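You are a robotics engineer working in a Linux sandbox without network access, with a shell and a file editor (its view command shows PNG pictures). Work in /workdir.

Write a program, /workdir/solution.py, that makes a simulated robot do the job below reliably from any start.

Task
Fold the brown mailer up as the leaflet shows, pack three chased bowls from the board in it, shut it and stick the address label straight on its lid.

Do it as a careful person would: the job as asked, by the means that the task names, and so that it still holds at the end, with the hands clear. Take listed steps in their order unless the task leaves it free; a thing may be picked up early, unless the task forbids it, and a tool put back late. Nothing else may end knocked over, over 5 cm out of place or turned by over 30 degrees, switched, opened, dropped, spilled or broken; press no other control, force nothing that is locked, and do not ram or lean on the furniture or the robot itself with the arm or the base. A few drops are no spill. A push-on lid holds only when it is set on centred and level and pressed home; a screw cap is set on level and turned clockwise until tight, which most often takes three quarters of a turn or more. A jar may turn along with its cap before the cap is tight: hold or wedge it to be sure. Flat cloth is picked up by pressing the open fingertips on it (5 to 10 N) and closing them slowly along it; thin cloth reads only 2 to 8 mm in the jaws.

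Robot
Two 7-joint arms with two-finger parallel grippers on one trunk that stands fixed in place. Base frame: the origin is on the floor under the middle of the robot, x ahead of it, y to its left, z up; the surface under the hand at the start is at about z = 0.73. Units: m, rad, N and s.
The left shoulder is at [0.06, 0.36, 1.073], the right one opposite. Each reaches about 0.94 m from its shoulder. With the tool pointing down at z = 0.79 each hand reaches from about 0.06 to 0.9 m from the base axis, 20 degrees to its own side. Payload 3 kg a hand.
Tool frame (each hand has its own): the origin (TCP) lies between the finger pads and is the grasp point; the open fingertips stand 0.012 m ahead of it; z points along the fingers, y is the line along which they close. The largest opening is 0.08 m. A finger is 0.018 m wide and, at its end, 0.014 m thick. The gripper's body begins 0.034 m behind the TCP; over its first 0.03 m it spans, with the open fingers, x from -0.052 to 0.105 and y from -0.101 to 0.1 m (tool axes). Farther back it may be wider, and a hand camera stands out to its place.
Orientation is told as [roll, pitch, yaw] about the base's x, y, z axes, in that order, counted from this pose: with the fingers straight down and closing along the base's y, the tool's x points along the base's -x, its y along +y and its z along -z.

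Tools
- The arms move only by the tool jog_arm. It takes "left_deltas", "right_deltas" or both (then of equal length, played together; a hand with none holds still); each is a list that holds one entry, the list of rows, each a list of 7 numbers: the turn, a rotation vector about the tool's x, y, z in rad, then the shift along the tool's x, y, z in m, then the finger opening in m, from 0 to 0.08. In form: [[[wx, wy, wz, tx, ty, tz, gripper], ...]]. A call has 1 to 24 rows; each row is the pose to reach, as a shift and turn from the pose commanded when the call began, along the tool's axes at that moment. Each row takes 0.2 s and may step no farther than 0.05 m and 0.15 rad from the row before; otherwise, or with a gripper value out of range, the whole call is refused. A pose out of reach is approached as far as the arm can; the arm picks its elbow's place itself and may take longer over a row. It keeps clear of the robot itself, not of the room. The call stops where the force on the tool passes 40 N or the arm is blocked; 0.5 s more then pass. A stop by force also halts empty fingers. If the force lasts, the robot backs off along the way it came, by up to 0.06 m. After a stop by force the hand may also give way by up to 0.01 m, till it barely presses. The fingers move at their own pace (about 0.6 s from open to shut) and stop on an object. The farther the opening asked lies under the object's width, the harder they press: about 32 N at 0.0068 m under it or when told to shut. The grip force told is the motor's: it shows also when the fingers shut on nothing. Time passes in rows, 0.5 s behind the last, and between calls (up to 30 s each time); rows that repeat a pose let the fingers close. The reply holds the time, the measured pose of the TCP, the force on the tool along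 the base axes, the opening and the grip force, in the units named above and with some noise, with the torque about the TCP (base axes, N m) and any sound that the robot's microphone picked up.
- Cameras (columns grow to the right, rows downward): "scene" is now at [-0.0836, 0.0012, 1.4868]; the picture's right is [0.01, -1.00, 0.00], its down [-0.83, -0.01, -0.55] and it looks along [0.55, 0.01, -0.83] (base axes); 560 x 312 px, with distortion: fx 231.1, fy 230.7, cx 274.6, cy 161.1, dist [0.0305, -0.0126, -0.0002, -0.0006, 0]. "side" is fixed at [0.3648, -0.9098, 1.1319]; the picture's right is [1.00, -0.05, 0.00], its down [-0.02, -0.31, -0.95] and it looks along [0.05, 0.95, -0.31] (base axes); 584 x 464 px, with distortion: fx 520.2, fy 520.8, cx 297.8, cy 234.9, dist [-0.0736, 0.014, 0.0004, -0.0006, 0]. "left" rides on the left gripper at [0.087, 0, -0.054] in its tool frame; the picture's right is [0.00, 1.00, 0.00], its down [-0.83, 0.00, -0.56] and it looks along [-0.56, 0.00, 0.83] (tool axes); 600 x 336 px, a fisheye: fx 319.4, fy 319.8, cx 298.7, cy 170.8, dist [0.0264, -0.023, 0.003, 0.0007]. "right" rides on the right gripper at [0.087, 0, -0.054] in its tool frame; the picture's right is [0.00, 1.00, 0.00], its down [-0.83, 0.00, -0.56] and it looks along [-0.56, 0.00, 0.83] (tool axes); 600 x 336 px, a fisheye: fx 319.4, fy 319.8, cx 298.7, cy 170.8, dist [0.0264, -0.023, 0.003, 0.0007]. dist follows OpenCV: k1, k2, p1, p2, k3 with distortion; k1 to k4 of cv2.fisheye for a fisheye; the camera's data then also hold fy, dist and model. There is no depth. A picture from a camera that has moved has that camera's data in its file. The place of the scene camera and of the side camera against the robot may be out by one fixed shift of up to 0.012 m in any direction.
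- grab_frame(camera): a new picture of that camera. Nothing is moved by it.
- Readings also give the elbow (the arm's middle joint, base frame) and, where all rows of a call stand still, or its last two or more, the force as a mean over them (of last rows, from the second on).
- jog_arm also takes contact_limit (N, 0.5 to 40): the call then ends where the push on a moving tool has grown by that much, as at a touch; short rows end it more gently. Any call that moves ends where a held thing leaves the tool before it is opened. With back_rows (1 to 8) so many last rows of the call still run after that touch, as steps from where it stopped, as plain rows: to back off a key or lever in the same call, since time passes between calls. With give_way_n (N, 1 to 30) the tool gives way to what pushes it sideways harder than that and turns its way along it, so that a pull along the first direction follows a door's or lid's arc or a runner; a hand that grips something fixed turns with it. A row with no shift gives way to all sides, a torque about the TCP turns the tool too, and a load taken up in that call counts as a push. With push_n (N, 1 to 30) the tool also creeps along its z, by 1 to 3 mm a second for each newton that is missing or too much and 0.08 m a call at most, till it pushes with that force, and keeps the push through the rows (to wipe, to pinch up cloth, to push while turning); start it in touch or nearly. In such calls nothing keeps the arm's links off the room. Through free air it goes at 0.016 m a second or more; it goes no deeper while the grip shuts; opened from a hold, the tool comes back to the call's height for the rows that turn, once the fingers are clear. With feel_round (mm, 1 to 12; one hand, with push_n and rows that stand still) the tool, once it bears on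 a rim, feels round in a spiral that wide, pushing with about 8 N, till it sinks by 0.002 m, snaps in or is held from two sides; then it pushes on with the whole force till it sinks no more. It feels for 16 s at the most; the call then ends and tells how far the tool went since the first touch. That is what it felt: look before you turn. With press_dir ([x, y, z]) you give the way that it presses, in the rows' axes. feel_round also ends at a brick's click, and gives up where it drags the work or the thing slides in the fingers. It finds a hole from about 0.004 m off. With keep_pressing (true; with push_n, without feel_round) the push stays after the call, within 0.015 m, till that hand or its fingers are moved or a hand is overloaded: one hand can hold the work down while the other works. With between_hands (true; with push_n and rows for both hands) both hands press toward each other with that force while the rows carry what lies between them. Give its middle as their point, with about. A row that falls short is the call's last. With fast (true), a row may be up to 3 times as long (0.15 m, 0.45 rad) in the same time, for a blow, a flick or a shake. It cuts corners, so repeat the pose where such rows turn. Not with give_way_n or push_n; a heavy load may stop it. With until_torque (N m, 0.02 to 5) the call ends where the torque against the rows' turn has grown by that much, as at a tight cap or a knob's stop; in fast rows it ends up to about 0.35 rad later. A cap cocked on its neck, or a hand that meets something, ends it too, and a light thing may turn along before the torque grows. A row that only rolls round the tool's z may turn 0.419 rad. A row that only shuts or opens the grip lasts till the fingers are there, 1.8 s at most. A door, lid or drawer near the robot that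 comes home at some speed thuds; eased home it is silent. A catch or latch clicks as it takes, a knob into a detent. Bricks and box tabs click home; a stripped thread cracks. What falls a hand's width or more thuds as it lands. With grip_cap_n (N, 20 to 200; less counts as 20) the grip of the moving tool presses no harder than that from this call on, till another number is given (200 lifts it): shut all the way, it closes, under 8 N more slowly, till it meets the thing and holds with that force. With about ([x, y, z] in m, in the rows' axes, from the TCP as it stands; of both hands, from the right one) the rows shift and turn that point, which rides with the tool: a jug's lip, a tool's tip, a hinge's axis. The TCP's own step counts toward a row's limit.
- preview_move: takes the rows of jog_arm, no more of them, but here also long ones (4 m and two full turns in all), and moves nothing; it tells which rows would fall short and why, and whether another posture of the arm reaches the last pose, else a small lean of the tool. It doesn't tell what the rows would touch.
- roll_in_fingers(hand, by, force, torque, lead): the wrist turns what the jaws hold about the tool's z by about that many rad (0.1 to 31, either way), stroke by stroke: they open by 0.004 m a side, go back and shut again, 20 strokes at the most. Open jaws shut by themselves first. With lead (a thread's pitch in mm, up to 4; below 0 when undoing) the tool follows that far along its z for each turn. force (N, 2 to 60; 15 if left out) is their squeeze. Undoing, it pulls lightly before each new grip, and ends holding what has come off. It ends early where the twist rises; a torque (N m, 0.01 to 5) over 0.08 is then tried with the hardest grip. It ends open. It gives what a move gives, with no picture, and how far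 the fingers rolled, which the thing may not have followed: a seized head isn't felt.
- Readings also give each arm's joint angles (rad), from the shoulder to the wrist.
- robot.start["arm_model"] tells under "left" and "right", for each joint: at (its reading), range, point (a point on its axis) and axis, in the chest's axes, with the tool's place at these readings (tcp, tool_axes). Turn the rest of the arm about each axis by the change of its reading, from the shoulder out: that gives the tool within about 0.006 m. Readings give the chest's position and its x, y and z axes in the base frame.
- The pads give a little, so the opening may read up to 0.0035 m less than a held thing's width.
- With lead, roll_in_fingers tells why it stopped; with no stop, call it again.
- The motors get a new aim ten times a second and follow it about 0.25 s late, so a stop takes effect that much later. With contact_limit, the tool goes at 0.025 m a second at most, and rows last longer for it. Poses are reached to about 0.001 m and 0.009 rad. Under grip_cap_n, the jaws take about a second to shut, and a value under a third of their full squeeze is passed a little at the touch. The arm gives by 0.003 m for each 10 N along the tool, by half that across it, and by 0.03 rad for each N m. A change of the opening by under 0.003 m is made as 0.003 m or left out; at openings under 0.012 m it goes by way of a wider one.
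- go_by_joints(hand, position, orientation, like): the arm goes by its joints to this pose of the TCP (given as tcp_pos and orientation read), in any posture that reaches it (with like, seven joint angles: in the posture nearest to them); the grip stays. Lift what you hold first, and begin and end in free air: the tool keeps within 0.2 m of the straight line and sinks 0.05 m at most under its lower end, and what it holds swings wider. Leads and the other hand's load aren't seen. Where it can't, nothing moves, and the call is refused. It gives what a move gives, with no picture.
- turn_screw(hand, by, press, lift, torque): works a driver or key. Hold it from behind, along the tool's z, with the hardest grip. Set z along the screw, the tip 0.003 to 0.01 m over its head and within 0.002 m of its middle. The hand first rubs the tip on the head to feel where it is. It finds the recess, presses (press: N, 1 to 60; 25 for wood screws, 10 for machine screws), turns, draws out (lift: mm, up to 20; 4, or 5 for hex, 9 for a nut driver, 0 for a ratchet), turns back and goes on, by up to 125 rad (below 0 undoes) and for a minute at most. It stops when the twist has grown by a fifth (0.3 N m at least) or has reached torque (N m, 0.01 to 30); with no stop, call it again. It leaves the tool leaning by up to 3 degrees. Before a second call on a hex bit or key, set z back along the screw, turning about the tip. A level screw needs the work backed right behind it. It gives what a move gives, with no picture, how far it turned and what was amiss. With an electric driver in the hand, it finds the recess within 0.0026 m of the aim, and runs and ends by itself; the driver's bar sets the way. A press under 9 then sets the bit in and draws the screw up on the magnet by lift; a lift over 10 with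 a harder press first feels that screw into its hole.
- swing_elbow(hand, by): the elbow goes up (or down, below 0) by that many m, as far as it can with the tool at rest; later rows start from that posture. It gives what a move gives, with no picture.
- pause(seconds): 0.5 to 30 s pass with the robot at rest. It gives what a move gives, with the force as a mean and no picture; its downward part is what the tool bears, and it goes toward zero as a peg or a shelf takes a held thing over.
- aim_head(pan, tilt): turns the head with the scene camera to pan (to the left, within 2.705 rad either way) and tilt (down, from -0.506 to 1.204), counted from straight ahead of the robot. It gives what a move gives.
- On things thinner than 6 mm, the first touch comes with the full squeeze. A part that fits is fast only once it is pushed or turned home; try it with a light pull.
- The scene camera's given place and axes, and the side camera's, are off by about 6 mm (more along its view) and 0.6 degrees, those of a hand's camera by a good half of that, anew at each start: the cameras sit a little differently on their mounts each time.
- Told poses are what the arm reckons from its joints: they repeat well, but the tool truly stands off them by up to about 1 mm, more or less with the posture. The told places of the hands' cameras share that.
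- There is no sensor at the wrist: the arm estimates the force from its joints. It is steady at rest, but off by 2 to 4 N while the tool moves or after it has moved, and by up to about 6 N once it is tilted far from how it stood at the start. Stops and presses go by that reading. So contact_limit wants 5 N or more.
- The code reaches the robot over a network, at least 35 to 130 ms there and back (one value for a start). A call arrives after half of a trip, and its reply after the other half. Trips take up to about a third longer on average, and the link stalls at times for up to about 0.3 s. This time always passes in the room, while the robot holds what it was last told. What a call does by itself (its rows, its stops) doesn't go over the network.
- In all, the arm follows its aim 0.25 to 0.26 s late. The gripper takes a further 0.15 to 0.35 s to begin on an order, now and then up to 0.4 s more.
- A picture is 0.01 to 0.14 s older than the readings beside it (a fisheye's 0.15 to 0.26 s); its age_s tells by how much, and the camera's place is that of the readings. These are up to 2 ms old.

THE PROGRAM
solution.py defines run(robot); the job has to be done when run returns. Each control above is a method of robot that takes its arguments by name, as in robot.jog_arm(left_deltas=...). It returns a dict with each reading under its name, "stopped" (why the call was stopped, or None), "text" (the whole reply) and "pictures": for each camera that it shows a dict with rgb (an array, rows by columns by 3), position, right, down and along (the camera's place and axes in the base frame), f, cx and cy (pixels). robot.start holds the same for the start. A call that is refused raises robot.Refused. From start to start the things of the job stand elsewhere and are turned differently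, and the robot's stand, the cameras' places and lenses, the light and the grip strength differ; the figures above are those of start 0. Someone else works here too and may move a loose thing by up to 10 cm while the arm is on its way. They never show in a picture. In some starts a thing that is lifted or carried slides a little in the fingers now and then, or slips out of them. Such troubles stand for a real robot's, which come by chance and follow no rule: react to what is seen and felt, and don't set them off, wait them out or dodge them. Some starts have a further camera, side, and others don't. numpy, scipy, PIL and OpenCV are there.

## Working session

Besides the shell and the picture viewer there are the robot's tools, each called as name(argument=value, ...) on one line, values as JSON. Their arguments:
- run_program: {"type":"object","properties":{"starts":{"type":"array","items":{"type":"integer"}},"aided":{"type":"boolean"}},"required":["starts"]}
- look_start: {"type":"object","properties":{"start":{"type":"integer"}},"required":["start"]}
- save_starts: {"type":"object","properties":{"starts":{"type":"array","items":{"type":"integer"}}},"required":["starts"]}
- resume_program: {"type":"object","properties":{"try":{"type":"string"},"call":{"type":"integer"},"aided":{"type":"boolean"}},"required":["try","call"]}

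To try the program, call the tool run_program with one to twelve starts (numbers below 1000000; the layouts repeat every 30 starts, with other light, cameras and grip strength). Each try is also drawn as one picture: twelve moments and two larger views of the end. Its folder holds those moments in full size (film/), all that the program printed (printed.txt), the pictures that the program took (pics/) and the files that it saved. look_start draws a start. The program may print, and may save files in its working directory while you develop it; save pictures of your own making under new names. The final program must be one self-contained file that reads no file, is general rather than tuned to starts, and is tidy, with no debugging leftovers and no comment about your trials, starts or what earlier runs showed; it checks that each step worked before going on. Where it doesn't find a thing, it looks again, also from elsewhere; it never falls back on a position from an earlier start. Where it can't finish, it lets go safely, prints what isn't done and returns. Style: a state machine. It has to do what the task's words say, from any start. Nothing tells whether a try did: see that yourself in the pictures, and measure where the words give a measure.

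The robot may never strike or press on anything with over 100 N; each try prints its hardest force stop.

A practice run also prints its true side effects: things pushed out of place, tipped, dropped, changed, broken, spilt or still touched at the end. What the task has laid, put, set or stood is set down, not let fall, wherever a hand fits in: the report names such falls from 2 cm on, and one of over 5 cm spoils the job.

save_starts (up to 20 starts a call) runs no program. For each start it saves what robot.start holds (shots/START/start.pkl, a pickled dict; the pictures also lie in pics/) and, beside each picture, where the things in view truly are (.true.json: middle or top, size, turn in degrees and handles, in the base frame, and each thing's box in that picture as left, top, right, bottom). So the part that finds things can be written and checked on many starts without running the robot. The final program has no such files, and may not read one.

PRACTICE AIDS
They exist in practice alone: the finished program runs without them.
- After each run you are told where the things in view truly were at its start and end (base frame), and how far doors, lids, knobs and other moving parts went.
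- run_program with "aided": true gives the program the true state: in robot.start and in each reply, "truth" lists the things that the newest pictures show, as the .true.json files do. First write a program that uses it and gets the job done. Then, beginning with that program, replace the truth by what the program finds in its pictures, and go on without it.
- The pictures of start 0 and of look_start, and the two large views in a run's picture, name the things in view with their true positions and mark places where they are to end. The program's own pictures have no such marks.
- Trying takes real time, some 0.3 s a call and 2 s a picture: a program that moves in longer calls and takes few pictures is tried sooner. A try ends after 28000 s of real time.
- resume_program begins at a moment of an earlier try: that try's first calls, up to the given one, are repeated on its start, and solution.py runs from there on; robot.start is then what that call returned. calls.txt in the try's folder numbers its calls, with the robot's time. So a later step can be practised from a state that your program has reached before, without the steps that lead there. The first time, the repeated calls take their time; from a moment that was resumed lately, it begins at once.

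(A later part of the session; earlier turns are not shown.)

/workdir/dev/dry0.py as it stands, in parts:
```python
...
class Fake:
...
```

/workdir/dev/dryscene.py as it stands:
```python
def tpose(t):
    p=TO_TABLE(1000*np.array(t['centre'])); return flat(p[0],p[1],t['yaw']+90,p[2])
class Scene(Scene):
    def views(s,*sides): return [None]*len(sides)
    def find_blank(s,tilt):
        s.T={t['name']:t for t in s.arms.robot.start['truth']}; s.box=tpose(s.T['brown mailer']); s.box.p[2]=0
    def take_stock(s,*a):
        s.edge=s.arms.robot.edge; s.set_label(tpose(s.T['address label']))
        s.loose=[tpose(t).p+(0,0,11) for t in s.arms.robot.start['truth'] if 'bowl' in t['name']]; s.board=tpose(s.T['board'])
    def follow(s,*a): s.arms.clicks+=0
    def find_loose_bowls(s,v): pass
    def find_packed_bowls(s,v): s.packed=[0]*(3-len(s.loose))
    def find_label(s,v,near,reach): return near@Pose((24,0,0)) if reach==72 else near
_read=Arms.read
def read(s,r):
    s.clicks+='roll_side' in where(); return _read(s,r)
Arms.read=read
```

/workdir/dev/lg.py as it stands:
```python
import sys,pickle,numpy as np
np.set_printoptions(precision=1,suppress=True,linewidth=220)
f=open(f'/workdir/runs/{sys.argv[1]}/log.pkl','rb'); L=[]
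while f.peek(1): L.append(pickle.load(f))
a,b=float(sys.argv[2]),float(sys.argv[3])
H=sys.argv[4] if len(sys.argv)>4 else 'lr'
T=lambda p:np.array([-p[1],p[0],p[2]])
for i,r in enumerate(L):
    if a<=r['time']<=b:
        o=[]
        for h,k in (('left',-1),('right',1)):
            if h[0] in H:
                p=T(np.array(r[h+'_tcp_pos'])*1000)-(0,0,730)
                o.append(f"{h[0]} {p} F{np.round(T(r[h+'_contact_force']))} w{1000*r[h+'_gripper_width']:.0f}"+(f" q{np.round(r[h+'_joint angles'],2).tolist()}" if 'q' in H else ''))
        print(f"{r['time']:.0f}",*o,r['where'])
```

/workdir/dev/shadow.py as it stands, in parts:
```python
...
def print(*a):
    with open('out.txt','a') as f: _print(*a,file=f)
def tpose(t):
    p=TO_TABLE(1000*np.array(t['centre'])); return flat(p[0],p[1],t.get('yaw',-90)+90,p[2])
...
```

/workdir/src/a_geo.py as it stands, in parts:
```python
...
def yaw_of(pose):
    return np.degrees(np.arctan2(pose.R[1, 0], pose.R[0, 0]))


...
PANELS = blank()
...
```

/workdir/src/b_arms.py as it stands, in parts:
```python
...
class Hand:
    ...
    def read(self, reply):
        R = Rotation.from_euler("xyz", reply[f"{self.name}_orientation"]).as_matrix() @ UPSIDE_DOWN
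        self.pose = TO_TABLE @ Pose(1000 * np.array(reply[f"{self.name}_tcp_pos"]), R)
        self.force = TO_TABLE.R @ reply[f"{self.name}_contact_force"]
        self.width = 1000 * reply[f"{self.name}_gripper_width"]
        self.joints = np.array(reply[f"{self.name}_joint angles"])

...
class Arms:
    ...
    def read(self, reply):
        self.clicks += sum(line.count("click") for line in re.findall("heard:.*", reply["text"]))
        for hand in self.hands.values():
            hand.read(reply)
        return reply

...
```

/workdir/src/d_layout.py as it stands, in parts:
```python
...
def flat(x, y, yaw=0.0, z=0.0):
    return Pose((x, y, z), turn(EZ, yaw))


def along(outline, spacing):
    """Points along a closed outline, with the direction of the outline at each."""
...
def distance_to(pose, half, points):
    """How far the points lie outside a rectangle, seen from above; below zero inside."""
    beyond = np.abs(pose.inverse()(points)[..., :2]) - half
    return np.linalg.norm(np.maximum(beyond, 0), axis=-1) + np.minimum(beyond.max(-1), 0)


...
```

resume_program(try="074_start14", call=31, aided=true)

```text
start 14: the program ran to its end; ended at 742 s after 563 calls; force stops 208, the hardest at 95 N; side effects: none; picture: runs/079_start14/film.png
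truly, at the start (base frame, m): brown mailer middle [0.484, 0.115, 0.731], turned -95.0 degrees; chased bowl middle [0.509, 0.415, 0.751], turned -83.0 degrees; brown mailer inside top [0.488, 0.115, 0.733], turned -95.0 degrees; chased bowl middle [0.603, 0.427, 0.751], turned -83.0 degrees; chased bowl middle [0.415, 0.404, 0.751], turned -83.0 degrees; address label middle [0.33, -0.315, 0.805], turned -116.0 degrees; board middle [0.509, 0.415, 0.735], turned -83.0 degrees; brown mailer right lid wing middle [0.644, -0.011, 0.731], turned to 0.0 degrees (shut 90.0, open 0.0); brown mailer right back ear middle [0.556, -0.018, 0.731], turned to 0.0 degrees (shut 90.0, open 0.0); brown mailer left inner wall middle [0.501, 0.304, 0.731], turned to 0.0 degrees (shut 90.0, open 0.0); brown mailer lid middle [0.652, 0.1, 0.731], turned to -0.0 degrees (shut 90.0, open 0.0); brown mailer left wall top middle [0.498, 0.275, 0.731], turned to 0.0 degrees (shut 90.0, open 0.0); brown mailer tuck flap middle [0.732, 0.092, 0.731], turned to -0.0 degrees (shut 90.0, open 0.0); brown mailer back wall middle [0.569, 0.107, 0.731], turned to -0.0 degrees (shut 90.0, open 0.0); leaflet middle [0.864, 0.124, 0.863], turned -86.0 degrees; brown mailer right outer wall middle [0.471, -0.014, 0.731], turned to -0.0 degrees (shut 90.0, open 0.0)
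truly, at the end (base frame, m): brown mailer middle [0.433, 0.001, 0.731], turned -91.0 degrees; chased bowl middle [0.509, 0.415, 0.751], turned -83.0 degrees; brown mailer inside top [0.437, 0.0, 0.733], turned -91.0 degrees; chased bowl middle [0.603, 0.427, 0.751], turned -83.0 degrees; chased bowl middle [0.415, 0.404, 0.751], turned -83.0 degrees; address label middle [0.33, -0.315, 0.805], turned -116.0 degrees; brown mailer left front ear middle [0.365, 0.124, 0.757], turned to -28.3 degrees (shut 90.0, open 0.0); brown mailer right front ear middle [0.361, -0.121, 0.757], turned to -28.3 degrees (shut 90.0, open 0.0); brown mailer right wall top middle [0.431, -0.159, 0.732], turned to 0.3 degrees (shut 90.0, open 0.0); brown mailer right inner wall middle [0.43, -0.189, 0.732], turned to -0.0 degrees (shut 90.0, open 0.0); brown mailer right outer wall middle [0.431, -0.129, 0.732], turned to 0.0 degrees (shut 90.0, open 0.0); brown mailer left wall top middle [0.436, 0.16, 0.732], turned to 0.2 degrees (shut 90.0, open 0.0); brown mailer left outer wall middle [0.436, 0.13, 0.732], turned to 0.0 degrees (shut 90.0, open 0.0); brown mailer left inner wall middle [0.437, 0.19, 0.732], turned to -0.0 degrees (shut 90.0, open 0.0); brown mailer front wall middle [0.375, 0.002, 0.758], turned to 92.2 degrees (shut 90.0, open 0.0); label feeder middle [0.369, -0.334, 0.767], turned -116.0 degrees
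truly, parts that move: brown mailer right lid wing turns from 90 (shut) to 0 (open) degrees: 0 at the start, 0 to 0.2 on the way, 0.1 at the end; brown mailer right back ear turns from 90 (shut) to 0 (open) degrees: 0 at the start, 0 to 0.8 on the way, 0.6 at the end; brown mailer left inner wall turns from 90 (shut) to 0 (open) degrees: 0 at the start, 0 to 0 on the way, -0 at the end; brown mailer lid turns from 90 (shut) to 0 (open) degrees: -0 at the start, -0 to -0 on the way, 0 at the end; brown mailer left wall top turns from 90 (shut) to 0 (open) degrees: 0 at the start, 0 to 0.9 on the way, 0.2 at the end; brown mailer tuck flap turns from 90 (shut) to 0 (open) degrees: -0 at the start, -0 to 0.1 on the way, 0.1 at the end; brown mailer back wall turns from 90 (shut) to 0 (open) degrees: -0 at the start, -0 to 2.1 on the way, -0 at the end; brown mailer right outer wall turns from 90 (shut) to 0 (open) degrees: -0 at the start, -0 to 0.3 on the way, 0 at the end
```

```bash
cd /workdir; R=$(ls runs | tail -1); dev/o $R 420; python3 dev/lg.py $R 0 999 | grep -A12 "pin:5" | head -30
```

```text
lid 6,352,-1->21,377,9 (11 13) (7 12) !386:40 !411:41 (11 12) (11 10) !361:40 !366:40 !370:40 !380:40 !403:40 (16 14) (12 11) !362:40 !367:40 !376:40 !381:42 !395:40 !400:40 !406:43 (14 13) (10 12) !365:46 (14 14) (9 11) !361:40 !369:45 (14 14) (10 11) !362:40 !369:51 !391:40 !399:40 !414:40 !418:40 (14 14) (10 13)
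143 21,377,9->14,451,-12 !379:71 !400:40 !403:40 !406:74 !431:40 (14 15) (12 12) !359:45 !371:77 !374:91 !378:50 !379:42 !387:40 !394:40 !408:53 !421:50 (14 14) (13 12) !362:41 !366:56 !373:72 !378:62 !382:42 !389:65 !392:40 !414:46 !419:40 !433:40 (14 14) (12 12) !360:83 !364:70 !371:81 !405:49 !411:56 !433:40 (13 15) (13 12) !360:61 !366:68 !377:40 !382:54 !403:40 !407:50 !417:40 !431:40 !434:40 (14 14) (12 12) !36
122 14,451,-12->6,473,-5 (10 10) (11 12) !366:40 !371:63 !375:65 !381:40 !384:40 !387:44 !425:41 (16 15) (12 9) !360:40 !370:52 !378:55 !381:40 !393:40 !413:41 !431:40 (14 13) (11 10) !362:64 !365:40 !377:56 !390:48 !399:40 !409:40 !422:50 !431:40 (14 14) (9 11) !358:46 !370:50 !373:48 !382:47 !389:40 !395:56 !409:53 !423:40 !431:40 (13 15) (12 12) !358:55 !363:51 !365:40 !368:53 !373:95 !377:53 !382:58 !387:48 !392:
back 6,473,-5->0,406,-1 (9 9) (13 10) !361:81 !365:52 !370:42 !372:40 !373:51 !383:63 !393:43 !395:40 !399:46 !406:41 !411:44 !432:40 (12 12) (9 12) !360:47 !364:69 !370:40 !374:47 !374:40 !377:56 !385:41 !405:40 !407:42 !412:40 (15 14) (13 12) !361:52 !362:64 !363:83 !363:67 !370:40 !370:40 !374:49 !381:58 !383:53 !388:47 !390:40 !393:46 !425:53 !434:40 (14 14) (12 12) !365:40 !370:40 !372:40 !381:59 !385:40 !392:42
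lift the front wall, attempt 1
   <2 t660> M=-0,356,-0 d=-0,2,-0 e=1,1,-0 q1.5
   <3 t698> M=15,358,-0 d=15,2,0 e=1,1,-0 q1.4 F=88(88) LFE=2(0) RFE=0(0)
crease the front wall, attempt 1
   <4 t704> M=0,430,-1 d=0,-1,-1 e=0,0,-1 q1.3
   <6 t741> M=-0,434,-1 d=-1,4,-1 e=1,1,-0 q1.3 F=92(92) LFE=-29(-28) RFE=-29(-28)
677 l [-56.9 382.8  18.8] F[-0. -6. 16.] w79 r [ 71.5 359.2  89.5] F[-1.  0.  1.] w0 bear_down:1<pin:5
679 l [-56.9 382.8  18.8] F[-0. -6. 18.] w79 r [ 41.9 276.8  31.6] F[-1. -1.  1.] w80 lift_front:12<succeeds:2
681 l [-56.9 382.9  18.8] F[-0. -6. 17.] w79 r [ 40.9 276.7   9.4] F[-1. -0.  2.] w80 lift_front:13<succeeds:2
683 l [-56.6 383.8  18.8] F[ 0. -0. 15.] w79 r [ 41.4 283.9  10.4] F[ 1. -6.  0.] w80 lift_front:16<succeeds:2
688 l [-57.7 387.1  18.8] F[-2.  8. 12.] w80 r [ 37.2 302.5  45.1] F[-1. -2.  1.] w13 lift_front:17<succeeds:2
690 l [-58.1 386.4  22.6] F[ 3.  0. -0.] w80 r [ 37.1 302.7  45.2] F[-1.  0.  1.] w12 lift_front:19<succeeds:2
691 l [-58.6 387.6  23.2] F[1. 3. 1.] w80 r [ 36.7 301.   45.3] F[-1. -4.  1.] w4 close_on:1<lift_front:20
692 l [-86.3 381.9 104.6] F[ 3.  1. -0.] w80 r [ 36.9 303.1  45.4] F[-1. -2.  1.] w3 lift_front:21<succeeds:2
694 l [-86.3 382.  104.3] F[3. 1. 0.] w80 r [ 40.3 296.9  41.5] F[-4.  1.  9.] w3 lift_front:22<succeeds:2
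696 l [-124.1  358.1  175.2] F[ 2.  1. -0.] w80 r [ 40.6 296.6  41.5] F[-2.  1.  9.] w3 rest:2<look:3
697 l [-160.7  334.7  247.2] F[ 2. -0. -0.] w80 r [ 40.8 296.5  41.5] F[-2.  1.  8.] w3 rest:2<look:3
698 l [-160.6  334.7  247. ] F[ 2. -1. -0.] w80 r [ 40.8 296.5  41.5] F[-2.  0.  9.] w3 look:4<succeeds:2
702 l [-160.4  334.7  247.1] F[ 2. -0. -0.] w80 r [ 26.  369.9  41.2] F[-0. -3.  8.] w3 carry:4<crease_front:9
```

```bash
cd /workdir && cat > /tmp/t.py <<'E'
exec(open('/workdir/dev/dry0.py').read())
ear=along(PANELS['right back ear'][3],0.5)[0]; wing=along(PANELS['right wing'][3],0.5)[0]
for h in (-30,-45,-60):
    best=min((abs(a-2)+abs(b-2),x,y,a,b) for x in np.arange(120,150,.5) for y in np.arange(115,135,.5) for a,b in [[distance_to(flat(x,y,h),(9,14),P).min() for P in (ear,wing)]] if x<145)
    print(h,np.round(best,1))
print(sorted((round(yaw_of(tpose([t for t in Fake(n,0,0).start['truth'] if t['name']=='brown mailer'][0]))),n) for n in range(30)))
E
python3 /tmp/t.py
```

```text
-30 [  0.1 132.  127.5   2.1   2. ]
-45 [  0.1 132.  127.5   2.1   2. ]
-60 [  0.2 134.5 126.    2.    1.8]
[(-67, 5), (-50, 22), (-39, 2), (-28, 29), (-26, 20), (-25, 10), (-24, 26), (-23, 25), (-21, 9), (-20, 17), (-19, 23), (-18, 3), (-17, 8), (-14, 11), (-12, 4), (-5, 14), (-3, 1), (-3, 12), (0, 19), (1, 16), (2, 28), (6, 27), (10, 6), (11, 21), (16, 24), (23, 13), (31, 18), (36, 7), (37, 0), (74, 15)]
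```

```bash
cd /workdir && wc -l src/*.py && cat src/a_geo.py src/b_arms.py
```

```text
  168 src/a_geo.py
  248 src/b_arms.py
  179 src/c_moves.py
   77 src/d_layout.py
  194 src/d_scene.py
  200 src/d_view.py
  711 src/e_job.py
 1777 total
"""Folds a roll-end mailer, packs three bowls in it, shuts it and labels it.

Lengths are in mm and angles in degrees, except where the robot's own calls are made.
The mailer's frame has its origin on the table under the middle of the base, X toward
the right side wall, Y toward the lid and Z up.
"""
import copy
import re
from collections import namedtuple

import cv2
import numpy as np
from scipy import ndimage, optimize
from scipy.spatial.transform import Rotation

LEFT, RIGHT = -1, 1
HAND = {LEFT: "left", RIGHT: "right"}
EX, EY, EZ = np.eye(3)


def vec(*values):
    return np.array(values, float)


def sin(angle):
    return np.sin(np.radians(angle))


def cos(angle):
    return np.cos(np.radians(angle))


def turn(axis, angle):
    return Rotation.from_rotvec(np.radians(angle) * np.asarray(axis, float)).as_matrix()


def wrap(angle):
    return (angle + 180) % 360 - 180


def steps(first, last, size):
    """Evenly spaced values after `first` up to `last`, at most `size` apart."""
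    return np.linspace(first, last, int(np.ceil(abs(last - first) / size - 1e-9)) + 1)[1:]


class Pose:
    """A rigid placement; `a @ b` chains two, `a(points)` places points."""

    def __init__(self, p=(0, 0, 0), R=np.eye(3)):
        self.p, self.R = np.array(p, float), R

    def __matmul__(self, other):
        return Pose(self(other.p), self.R @ other.R)

    def __call__(self, points):
        return np.asarray(points, float) @ self.R.T + self.p

    def inverse(self):
        return Pose(-self.R.T @ self.p, self.R.T)

    def shifted(self, *shift):
        return Pose(self.p + shift, self.R)


def yaw_of(pose):
    return np.degrees(np.arctan2(pose.R[1, 0], pose.R[0, 0]))


def hinge(point, axis, angle):
    R = turn(axis, angle)
    return Pose(point - R @ np.asarray(point, float), R)


# ---------------------------------------------------------------- the hand

TIP = 11.7                      # how far the fingertips stand ahead of the TCP
DOWN = np.diag([1.0, -1.0, -1.0])


def attitude(side, heading, lean=0.0, toward=0.0):
    """Axes of a hand that points down with its camera toward `heading` and whose wrist
    then leans toward `toward`. Headings count from outward (0) to backward (90)."""
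    if side == LEFT:
        heading, toward = 180 - heading, 180 - toward
    return turn((-sin(toward), cos(toward), 0), lean) @ turn(EZ, heading) @ DOWN


def place(point, R, on_tool=(0, 0, TIP)):
    """The tool pose with axes R that brings the tool's point `on_tool` to `point`."""
    return Pose(np.asarray(point, float) - R @ np.asarray(on_tool, float), R)


def hand_boxes(opening):
    """The gripper as boxes (low corner, high corner) in its tool frame, fingertips first."""
    half = opening / 2
    boxes = []
    for reach, top, end in ((14, -9, TIP), (19, -19, -9), (26, -34, -19)):
        boxes += [((-9, half, top), (9, half + reach, end)), ((-9, -half - reach, top), (9, -half, end))]
    boxes += [((-20, -102, -70), (20, 102, -34)), ((-26, -102, -108), (26, 102, -70)),
              ((-52, -16, -80), (-20, 16, -36)), ((20, -7, -85), (80, 7, -58)),
              ((70, -20, -85), (108, 20, -41)), ((-42, -42, -270), (42, 42, -108))]
    return np.array(boxes, float)


# ---------------------------------------------------------------- the blank

CARD = 3.0
MID = CARD / 2                  # the creases lie in the middle of the card
HALF_DEPTH, HALF_WIDTH = 59.0, 103.2
FRONT_HEIGHT, WALL_HEIGHT = 52.5, 53.2
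WALL_TOP, INNER_HEIGHT = 6.7, 51.4
LID_DEPTH, TUCK_DEPTH = 114.4, 47.4
EAR_X, WING_X, WING_DEPTH = 100.0, 92.0, 44.0
LID_Y = HALF_DEPTH + WALL_HEIGHT
TUCK_Y = LID_Y + LID_DEPTH


def blank():
    """Panels of the flat blank: name -> (parent, point on its crease, crease axis, outline)."""
    def mirrored(half):
        return half + [(-x, y) for x, y in half[::-1]]

    def arc(x, y, radius, first, last, count):
        return [(x + radius * cos(a), y + radius * sin(a)) for a in np.linspace(first, last, count)]

    edge, end = -HALF_DEPTH - FRONT_HEIGHT, TUCK_Y + TUCK_DEPTH
    panels = {
        "base": (None, (0, 0), EX, mirrored([(HALF_WIDTH, -HALF_DEPTH), (HALF_WIDTH, HALF_DEPTH)])),
        "front": ("base", (0, -HALF_DEPTH), -EX,
                  mirrored(arc(0, edge, 10, 80, 0, 5) + [(EAR_X, edge), (EAR_X, -HALF_DEPTH)])),
        "back": ("base", (0, HALF_DEPTH), EX, mirrored([(EAR_X, HALF_DEPTH), (EAR_X, LID_Y)])),
        "lid": ("back", (0, LID_Y), EX, mirrored([(WING_X, LID_Y), (WING_X, TUCK_Y)])),
        "tuck": ("lid", (0, TUCK_Y), EX, mirrored([(88, TUCK_Y)] + arc(68, end - 20, 20, 0, 90, 6))),
    }
    top_x = HALF_WIDTH + WALL_HEIGHT
    inner_x = top_x + WALL_TOP
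    end_x = inner_x + INNER_HEIGHT
    ear = [(EAR_X, 62), (155, 62), (155, 95), (132, 109), (EAR_X, 110)]
    wing = [(WING_X, 114), (107, 120), (120, 131), (130, 146), (136, 164), (136, 204), (WING_X, 220)]
    inner = [(inner_x, -56.5), (end_x, -53.5), (end_x, -42), (end_x + 3, -42), (end_x + 3, -20), (end_x, -20)]
    inner += [(x, -y) for x, y in inner[::-1]]
    for side, name in HAND.items():
        def add(part, parent, x, outline):
            panels[f"{name} {part}"] = (parent, (side * x, 0), -side * EY, [(side * u, v) for u, v in outline])

        add("front ear", "front", EAR_X, [(x, -y) for x, y in ear])
        add("back ear", "back", EAR_X, ear)
        add("wing", "lid", WING_X, wing)
        add("outer", "base", HALF_WIDTH, [(HALF_WIDTH, -60.5), (top_x, -60.5), (top_x, 60.5), (HALF_WIDTH, 60.5)])
        add("top", f"{name} outer", top_x, [(top_x, -58), (inner_x, -58), (inner_x, 58), (top_x, 58)])
        add("inner", f"{name} top", inner_x, inner)
    return {name: (parent, vec(*point, MID), axis, np.array([(x, y, MID) for x, y in outline]))
            for name, (parent, point, axis, outline) in panels.items()}


PANELS = blank()


def fold(angles):
    """For each panel, the pose that takes it from the flat blank to these crease angles."""
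    poses = {}
    for name, (parent, point, axis, _) in PANELS.items():
        poses[name] = poses[parent] @ hinge(point, axis, angles.get(name, 0.0)) if parent else Pose()
    return poses


def part(side, name):
    return f"{HAND[side]} {name}"


# ---------------------------------------------------------------- the arms

TABLE = Pose((0, 0, 730), turn(EZ, -90))    # the working frame, as the robot's base sees it
TO_TABLE = TABLE.inverse()
UPSIDE_DOWN = np.diag([-1.0, 1.0, -1.0])    # the tool's axes where its orientation reads zero
UPPER_ARM = 2
SHOULDER, WRIST = vec(360, 60, 343), vec(0, 0, -207)
STRAY = 30.0                    # mm by which a move by the joints may leave the straight line
ROW_SHIFT, ROW_TURN, ROWS = 48.0, 8.4, 24
GENTLE = 3.0                    # mm a row for coming into touch
OVERLOAD, SLIPPED = "passed its limit", "left the tool"
MID_HEADING = -52.0             # the middle of the wrist's range


class Failed(Exception):
    """A step did not work out."""


def lean_and_heading(side, R):
    """Splits a hand's axes into a lean (rotation vector) and a heading within the wrist's range."""
    axis = np.cross(EZ, -R[:, 2])
    size = np.linalg.norm(axis)
    lean = axis * np.arctan2(size, -R[2, 2]) / max(size, 1e-9)
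    camera = Rotation.from_rotvec(-lean).apply(R[:, 0])
    heading = np.degrees(np.arctan2(camera[1], side * camera[0]))
    return lean, MID_HEADING + wrap(heading - MID_HEADING)


def between(side, a, b, shares):
    """Poses on the way from a to b that keep the wrist within its range."""
    (lean_a, heading_a), (lean_b, heading_b) = lean_and_heading(side, a.R), lean_and_heading(side, b.R)
    return [Pose(a.p + s * (b.p - a.p),
                 Rotation.from_rotvec(lean_a + s * (lean_b - lean_a)).as_matrix()
                 @ attitude(side, heading_a + s * (heading_b - heading_a))) for s in shares]


def clear_of_shoulder(side, point):
    """The point, moved ahead if need be so that the elbow does not fold up to its stop."""
    x, y, z = point
    return vec(x, max(y, SHOULDER[1] + np.sqrt(max(340 ** 2 - (side * x - SHOULDER[0]) ** 2, 240 ** 2))), z)


def upright_or_leaning(side, point):
    """The pose of a hand over the point; near the shoulder its wrist leans ahead, to spare the elbow its stop."""
    short = clear_of_shoulder(side, point)[1] - point[1] - 15
    return place(point, attitude(side, -90, np.clip(short / 3.8, 0, 25), 90), (0, 0, 0))


def turn_size(a, b):
    return np.degrees(Rotation.from_matrix(a.R.T @ b.R).magnitude())


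class Hand:
    """What one hand was last told (aim, opening) and what it last reported."""

    def __init__(self, side, start):
        self.side, self.name = side, HAND[side]
        self.model = {key: np.array(value) for key, value in start["arm_model"][self.name].items()
                      if key in ("at", "range", "point", "axis", "tcp", "tool_axes")}
        self.chest = TO_TABLE @ Pose(1000 * np.array(start["chest position"]))
        self.limits = self.model["range"].T + [[0.12], [-0.12]]
        self.read(start)
        self.aim, self.opening = self.pose, min(self.width, 80.0)

    def read(self, reply):
        R = Rotation.from_euler("xyz", reply[f"{self.name}_orientation"]).as_matrix() @ UPSIDE_DOWN
        self.pose = TO_TABLE @ Pose(1000 * np.array(reply[f"{self.name}_tcp_pos"]), R)
        self.force = TO_TABLE.R @ reply[f"{self.name}_contact_force"]
        self.width = 1000 * reply[f"{self.name}_gripper_width"]
        self.joints = np.array(reply[f"{self.name}_joint angles"])

    def linkage(self, joints):
        """The joints' places and the tool's pose at these joint angles."""
        pose, points = self.chest, []
        for point, axis, angle in zip(1000 * self.model["point"], self.model["axis"], joints - self.model["at"]):
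            points.append(pose(point))
            pose = pose @ hinge(point, axis / np.linalg.norm(axis), np.degrees(angle))
        return np.array(points), pose @ Pose(1000 * self.model["tcp"], self.model["tool_axes"].T)

    def swivel(self, joints):
        """How far the elbow is swung outward about the line from shoulder to wrist."""
        shoulder, elbow, wrist = self.linkage(joints)[0][1::2]
        level = np.cross(wrist - shoulder, EZ)
        up = np.cross(level, wrist - shoulder) / np.linalg.norm(wrist - shoulder)
        return np.degrees(np.arctan2(self.side * level @ (elbow - shoulder), up @ (elbow - shoulder)))

    def solve(self, pose, joints, misposture):
        """Joint angles near `joints` that put the tool at `pose` and keep `misposture` small."""
        def misfit(joints):
            tool = self.linkage(joints)[1]
            twist = Rotation.from_matrix(tool.R @ pose.R.T).as_rotvec()
            return np.hstack([tool.p - pose.p, 300 * twist, misposture(joints)])

        return optimize.least_squares(misfit, np.clip(joints, *self.limits), bounds=self.limits, ftol=1e-4).x

    def postures(self, pose, elbow):
        """Joint angles on the way from an upright tool, with the arm in an upright plane, to the pose
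        with the elbow swung out by `elbow`; the wrist stays where it is."""
        lean, heading = lean_and_heading(self.side, pose.R)
        upright = place(pose(WRIST), attitude(self.side, heading), WRIST)
        bearing = np.arctan2(SHOULDER[0] - self.side * upright.p[0], upright.p[1] - SHOULDER[1])
        joints = [bearing, 0.2, 0, 2.2, 0, 0.9, bearing - np.radians(heading + 90)]
        postures = [self.solve(upright, joints, lambda joints: 2 * joints[UPPER_ARM])]
        shares = steps(0, 1, 12 / max(abs(elbow), np.degrees(np.linalg.norm(lean)), 1))
        for share, tilted in zip(shares, between(self.side, upright, pose, shares)):
            def misposture(joints):
                return 0.05 * (self.swivel(joints) - share * elbow) if elbow else 2 * joints[UPPER_ARM]

            postures.append(self.solve(place(pose(WRIST), tilted.R, WRIST), postures[-1], misposture))
        return postures

    def route(self, first, last, splits=3):
        """Postures up to `last` that keep the tool near the straight line from where `first` has it."""
        joints = (first + last) / 2
        middle = between(self.side, self.linkage(first)[1], self.linkage(last)[1], [0.5])[0]
        stray = self.linkage(joints)[1]
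        if not splits or np.linalg.norm(stray.p - middle.p) + turn_size(stray, middle) < STRAY:
            return [last]
        joints = self.solve(middle, joints, lambda other: 3 * (other - joints))
        return self.route(first, joints, splits - 1) + self.route(joints, last, splits - 1)

    def row(self, pose, opening):
        step = self.aim.inverse() @ pose
        return [*map(float, Rotation.from_matrix(step.R).as_rotvec()), *map(float, step.p / 1000), opening / 1000]


class Arms:
    """Moves the hands along lists of poses; a number in such a list sets the finger opening."""

    def __init__(self, robot):
        self.robot = robot
        self.hands = {side: Hand(side, robot.start) for side in HAND}
        self.clicks = 0
        self.trail = []     # the aims passed since the last move through free air

    def __getitem__(self, side):
        return self.hands[side]

    def read(self, reply):
        self.clicks += sum(line.count("click") for line in re.findall("heard:.*", reply["text"]))
        for hand in self.hands.values():
            hand.read(reply)
        return reply

    def rows(self, paths, pace):
        """Cuts the paths into rows; the hands pass their n-th poses together."""
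        legs = {}
        for side, path in paths.items():
            pose, opening, legs[side] = self[side].aim, self[side].opening, []
            for item in path:
                if isinstance(item, Pose):
                    legs[side].append((pose, item, opening))
                    pose = item
                else:
                    opening = float(item)
            if not path or not isinstance(path[-1], Pose):
                legs[side].append((pose, pose, opening))
        rows = {side: [] for side in paths}
        for n in range(max(map(len, legs.values()))):
            now = {side: leg[n] if n < len(leg) else (leg[-1][1], *leg[-1][1:]) for side, leg in legs.items()}
            count = 1
            for side, (a, b, _) in now.items():
                way = between(side, a, b, np.linspace(0, 1, 9))
                turned = 8 * max(map(turn_size, way, way[1:]))
                count = max(count, np.linalg.norm(b.p - a.p) / pace, turned / ROW_TURN)
            for side, (a, b, opening) in now.items():
                rows[side] += [(pose, opening) for pose in between(side, a, b, steps(0, 1, 1 / count))]
        return rows

    def jog(self, rows):
        """One call of the robot; tells how many rows it played, and why if not all."""
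        deltas = {f"{HAND[side]}_deltas": [[self[side].row(*row) for row in rows[side]]] for side in rows}
        reply = self.read(self.robot.jog_arm(**deltas))
        short = re.search("out of reach.*", reply["text"])
        trouble = reply["stopped"] or (short and short[0])
        row = trouble and re.search(r"row (\d+)", trouble)
        played = ROWS if not trouble else int(row[1]) - 1 if row else 0
        self.trail.append({side: [self[side].aim] + [pose for pose, _ in rows[side][:played]] for side in rows})
        for side in rows:
            self[side].aim, self[side].opening = rows[side][-1]
        for side in HAND if reply["stopped"] else rows if trouble else ():
            self[side].aim = self[side].pose
        return played, trouble

    def work(self, paths, pace=10.0, bears=(OVERLOAD, SLIPPED)):
        """Plays the paths at `pace` mm a row at most. The hands may be in touch with something.
        A few stops of the kinds that it `bears`, a jolt or card that yields to open fingers, are taken up again."""
        rows, setbacks = self.rows(paths, pace), 0
        resting = {side: [self[side].aim] for side in HAND if side not in paths}
        gripping = [hand for hand in self.hands.values() if not hand.opening and hand.width > 1]
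        while any(rows.values()):
            played, trouble = self.jog({side: rows[side][:ROWS] for side in rows})
            rows = {side: rows[side][max(played - bool(trouble), 0):] for side in rows}
            if any(not hand.opening and (hand.width < 1 or SLIPPED in str(trouble)) for hand in gripping):
                self.trail = []
                raise Failed("what was held has slipped out of the fingers")
            if trouble:
                setbacks += 1
                if setbacks > 3 or not any(kind in trouble for kind in bears):
                    raise Failed(trouble)
                if resting:
                    self.jog(self.first_rows(resting))
                again = self.first_rows({side: [rows[side][0][1], rows[side][0][0]] for side in rows}, whole=True)
                rows = {side: again[side] + rows[side][1:] for side in rows}

    def first_rows(self, paths, whole=False):
        return {side: rows if whole else rows[:ROWS] for side, rows in self.rows(paths, GENTLE).items()}

    def go(self, paths, pace=ROW_SHIFT):
        """A move that ends in free air, where the readings tell what the aims truly are."""
        self.trail = []
        self.work(paths, pace, bears=(SLIPPED,))
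        self.trail = []
        for side in paths:
            self[side].aim = self[side].pose

    def retrace(self):
        """Takes the hands back the way they came, so that bent card unbends."""
        trail, self.trail = self.trail, []
        for paths in trail[::-1]:
            self.work({side: path[::-1] for side, path in paths.items()}, 20)

    def ease(self, *sides):
        """Takes the pressure off hands that press on something, without letting them slide."""
        self.work({side: [self[side].pose, self[side].pose.shifted(0, 0, 4)] for side in sides}, GENTLE)

    def travel(self, side, pose, elbow=0):
        """A move through free air by the joints, which leaves the arm in a known posture."""
        hand, self.trail = self[side], []
        last = hand.postures(pose, elbow)[-1]
        if np.abs(last - hand.joints).max() < 0.03:
            return self.go({side: [pose]})
        for joints in hand.route(hand.joints, last):
            goal = TABLE @ hand.linkage(joints)[1]
            orientation = Rotation.from_matrix(goal.R @ UPSIDE_DOWN).as_euler("xyz")
            reply = self.read(self.robot.go_by_joints(hand=hand.name, position=(goal.p / 1000).tolist(),
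                                                      orientation=orientation.tolist(), like=joints.tolist()))
            hand.aim = hand.pose
            if reply["stopped"]:
                raise Failed(reply["stopped"])

    def grip(self, side, opening):
        self.work({side: [opening]})

    def wait(self, seconds):
        self.read(self.robot.pause(seconds=seconds))
```

```bash
cd /workdir && cat src/c_moves.py
```

```text
# ---------------------------------------------------------------- where a hand stands, in the mailer's frame

SIDE_CHAIN = ("outer", "top", "inner")
BOXED = {"front": 90, "back": 90,
         **{part(side, name): 90 for side in HAND for name in ("front ear", "back ear", *SIDE_CHAIN)}}
RIM = WALL_HEIGHT + CARD        # height of the finished walls and of the shut lid
FRONT_CORNER, BACK_CORNER = (-9, 0, TIP), (9, 0, TIP)   # edges of the shut fingertips

LIFTER_X, LIFTER_LEAN = 42.0, 14.0      # where the right hand takes the front wall, and how far it leans outward

LABEL_PLACE = (24, 0)
LABEL_FREE = 70.0               # so much of the held label stands out of the fingers
LABEL_LEAN = 48.0               # the held label stands this far off upright
LABEL_TOUCH = LABEL_FREE * cos(LABEL_LEAN)

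# Attitudes along a stroke: (crease angle, heading, lean, toward).
BACK_EAR_STROKE = [(-24, 8, 18, -5), (0, 0, 18, 0), (15, -20, 18, -15), (30, -40, 18, -20), (45, -50, 18, -20),
                   (80, -60, 18, -20), (100, -80, 22, -30), (115, -90, 24, -40), (135, -90, 24, -50),
                   (145, -90, 23, -65)]
FRONT_EAR_STROKE = [(-40, -150, 15, -90), (50, -150, 15, -90), (80, -135, 15, -90), (110, -120, 15, -90),
                    (130, -105, 12, -30), (150, -105, 15, 30)]


def springs_back_to(deepest):
    """The angle at which a crease comes to rest after it was folded to `deepest`."""
    return 0.616 * (deepest - 5)


def stroke_attitude(side, stroke, angle):
    at, heading, lean, toward = np.array(stroke, float).T
    heading, x, y = (np.interp(angle, at, values) for values in (heading, lean * cos(toward), lean * sin(toward)))
    return attitude(side, heading, np.hypot(x, y), np.degrees(np.arctan2(y, x)))


def against(point, normal, R):
    """The tool pose whose shut fingertips touch the plane through `point` from the side `normal`."""
    inward = R.T @ -normal
    reach = max((np.where(inward > 0, high, low) - (0, 0, TIP)) @ inward for low, high in hand_boxes(0)[:2])
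    return place(point + normal * reach, R)


def wall_point(wall, x, height, angle, off=0.0):
    """A point `off` mm off the outer face of the front or back wall, `height` from its crease."""
    way = -1 if wall == "front" else 1
    return fold({wall: angle})[wall]((x, way * (HALF_DEPTH + height), -off))


def front_lift(angle, opening=80.0, gap=-3.0):
    """The right hand astride the front wall, which it lifts by its free edge with the near pad.
    The base comes up a little with it."""
    R = turn(EX, np.interp(angle, (0, 20, 40, 70, 90), (13, 22, 22, 10, 0))) @ attitude(RIGHT, 0, LIFTER_LEAN)
    edge = wall_point("front", LIFTER_X, FRONT_HEIGHT + gap * np.interp(angle, (35, 62), (1, 0)), angle)
    edge[2] += np.interp(angle, (0, 20, 70, 90), (0, 9, 9, 6))
    return place(edge, R, (0, opening / 2, TIP - np.interp(angle, (55, 90), (11, 27.5))))


def front_press(angle):
    """The left fingertips flat on the free edge of the front wall."""
    edge = wall_point("front", -86, FRONT_HEIGHT, angle)
    return place(edge, attitude(LEFT, 0))


def front_pinch(side, x, angle, lean, height=41):
    upright = Pose((side * x, -HALF_DEPTH, MID + height), attitude(side, 0, lean, 0))
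    return hinge(vec(0, -HALF_DEPTH, MID), -EX, angle - 90) @ upright


def back_lift(angle):
    """The right finger reaching in from the side under the tuck flap, while back wall and lid lie low."""
    point = wall_point("back", 68, 186, angle, np.interp(angle, (20, 90), (36.5, 14.5)))
    return place(point, attitude(RIGHT, -195, 45, 0))


def back_push(angle, height=198):
    R = attitude(RIGHT, -90, np.interp(angle, (55, 90, 130, 150), (-10, 0, 25, 18)), 90)
    return place(wall_point("back", np.interp(angle, (55, 125), (55, 20)), height, angle), R, BACK_CORNER)


def back_ear_push(side, angles, angle):
    """Opening and pose of a hand that straddles the back ear and pushes it with one pad."""
    name = part(side, "back ear")
    ear, R = fold({**angles, name: angle})[name], stroke_attitude(side, BACK_EAR_STROKE, angle)
    opening, normal = np.interp(angle, (100, 136), (80, 52)), -ear.R[:, 2]
    inward = R.T @ -normal
    point = ear((side * np.interp(angle, (40, 136), (145, 150)), 81, 0))
    point = point + normal * (9 * abs(inward[0]) - 20 * min(inward[2], 0))
    return opening, place(point, R, (0, -np.sign(inward[1]) * opening / 2, TIP))


def front_ear_push(side, angles, angle):
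    name = part(side, "front ear")
    ear = fold({**angles, name: angle})[name]
    return 0.0, against(ear((side * 143, -79, 0)), -ear.R[:, 2], stroke_attitude(side, FRONT_EAR_STROKE, angle))


def side_point(side, chain, distance):
    """A point on the outer face of the inner wall, `distance` from the base along the card, and its normal."""
    wall = fold({part(side, name): angle for name, angle in zip(SIDE_CHAIN, chain)})[part(side, "inner")]
    return wall((side * (HALF_WIDTH + distance), -5, 0)), -wall.R[:, 2]


def tipping(angle):
    """Tips the mailer backward about the crease of its back wall."""
    return hinge(vec(0, HALF_DEPTH, MID), -EX, angle)


def side_lift(side, angle, tipped=0.0):
    """The finger under the unfolded side: first its flank at the free edge, then its tip on the face."""
    R = attitude(side, -180, np.interp(angle, (20, 40, 60), (22, 30, 36)), np.interp(angle, (30, 60), (0, -35)))
    if angle <= 50:
        edge = side_point(side, (angle, 0, 0), 112.8)[0] + (0, -20, 80 * sin(tipped))
        return place(edge, R, (9, 0, TIP - 19))
    point, normal = side_point(side, (angle, 0, 0), 96)
    return against(point + (0, -15, 0), normal, R)


def straddle(side, x, z, opening):
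    """A hand astride the side wall, with the pad of its inner finger `x` from the middle."""
    return place((side * (x + opening / 2), -5, z), attitude(side, -90))


def lid_pinch(side, angle):
    """A hand that holds the back wall and the unfolded lid by the far end of the tuck flap."""
    return hinge(vec(0, HALF_DEPTH, MID), EX, angle - 90) @ Pose((side * 35, HALF_DEPTH, MID + 203), attitude(side, 0, 15))


def tuck_pinch(angle):
    flat = hinge(vec(0, TUCK_Y, MID), -EX, 90) @ Pose((-40, TUCK_Y, MID + 30), attitude(LEFT, 0))
    return fold({**BOXED, "tuck": angle})["tuck"] @ flat


def tuck_push(angle, opening=30):
    point = fold({**BOXED, "tuck": angle})["tuck"]((-40, TUCK_Y + np.interp(angle, (85, 95, 125), (40, 26, 33)), 0))
    return place(point + (0, np.interp(angle, (85, 95), (14, 0)) + opening / 2, 0), attitude(LEFT, 0))


def wing_push(side, angle):
    name = part(side, "wing")
    wing = fold({**BOXED, name: angle})[name]
    R = attitude(side, -180, 62, np.interp(angle, (0, 90, 150), (10, 0, -22)))
    return against(wing((side * (WING_X + 33), LID_Y + 42, 0)), -wing.R[:, 2], R)


def lid_draw(angle):
    """The right fingertips flat on the lid's front crease; they bear on it to draw it off upright."""
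    crease = fold({**BOXED, "lid": angle})["lid"]((0, TUCK_Y, MID))
    return place(crease + (0, 6, MID + 0.5 - np.interp(angle, (15, 30), (3, 0))), attitude(RIGHT, 0))


def lid_straddle(lid, tuck, level=0.0):
    """Opening and pose of a hand with one fingertip on the lid and one on the tuck flap, which it
    bends to `tuck`. As `level` goes to 1 the hand rights itself about the fingertip on the lid."""
    panels = fold({**BOXED, "lid": lid, "tuck": tuck})
    on_lid = panels["lid"]((0, TUCK_Y - 35, 0))
    _, y, z = on_lid - panels["tuck"]((0, TUCK_Y + 30, 0))
    opening, lean = np.hypot(y, z) + 5 * level, np.degrees(np.arctan2(z, y)) * (1 - level)
    return opening, place(on_lid + (4, 0, 0), attitude(RIGHT, 0, lean, -90) @ turn(EY, -14), (8, -opening / 2, TIP))


def backstop():
    """The open left hand behind the back wall, clear of a right hand that works on the lid."""
    return place((0, HALF_DEPTH - 1, 46), turn(EY, -12) @ attitude(LEFT, 90, 23, 90), (-9, 47, TIP))


def label_pinch(x, y, z):
    """The right hand coming from the left, with its pads in a plane that rises toward the robot
    and their leading corner at this point."""
    return place((x, y, z), attitude(RIGHT, 0, LABEL_LEAN, -90) @ turn(EY, 58), FRONT_CORNER)


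HELD_LABEL = label_pinch(0, 0, 0).inverse() @ Pose(R=turn(EX, LABEL_LEAN - 93)) @ Pose((8, LABEL_FREE - 40, 0))


def label_lowered(height):
    """The pinch when the label's far edge lies in its place on the lid and the pads are `height` above it."""
    x, y = LABEL_PLACE
    return label_pinch(x - 8, y + 40 - np.sqrt(LABEL_FREE ** 2 - min(height, LABEL_TOUCH) ** 2) + 1.5 * (height < LABEL_TOUCH), RIM + height)
```

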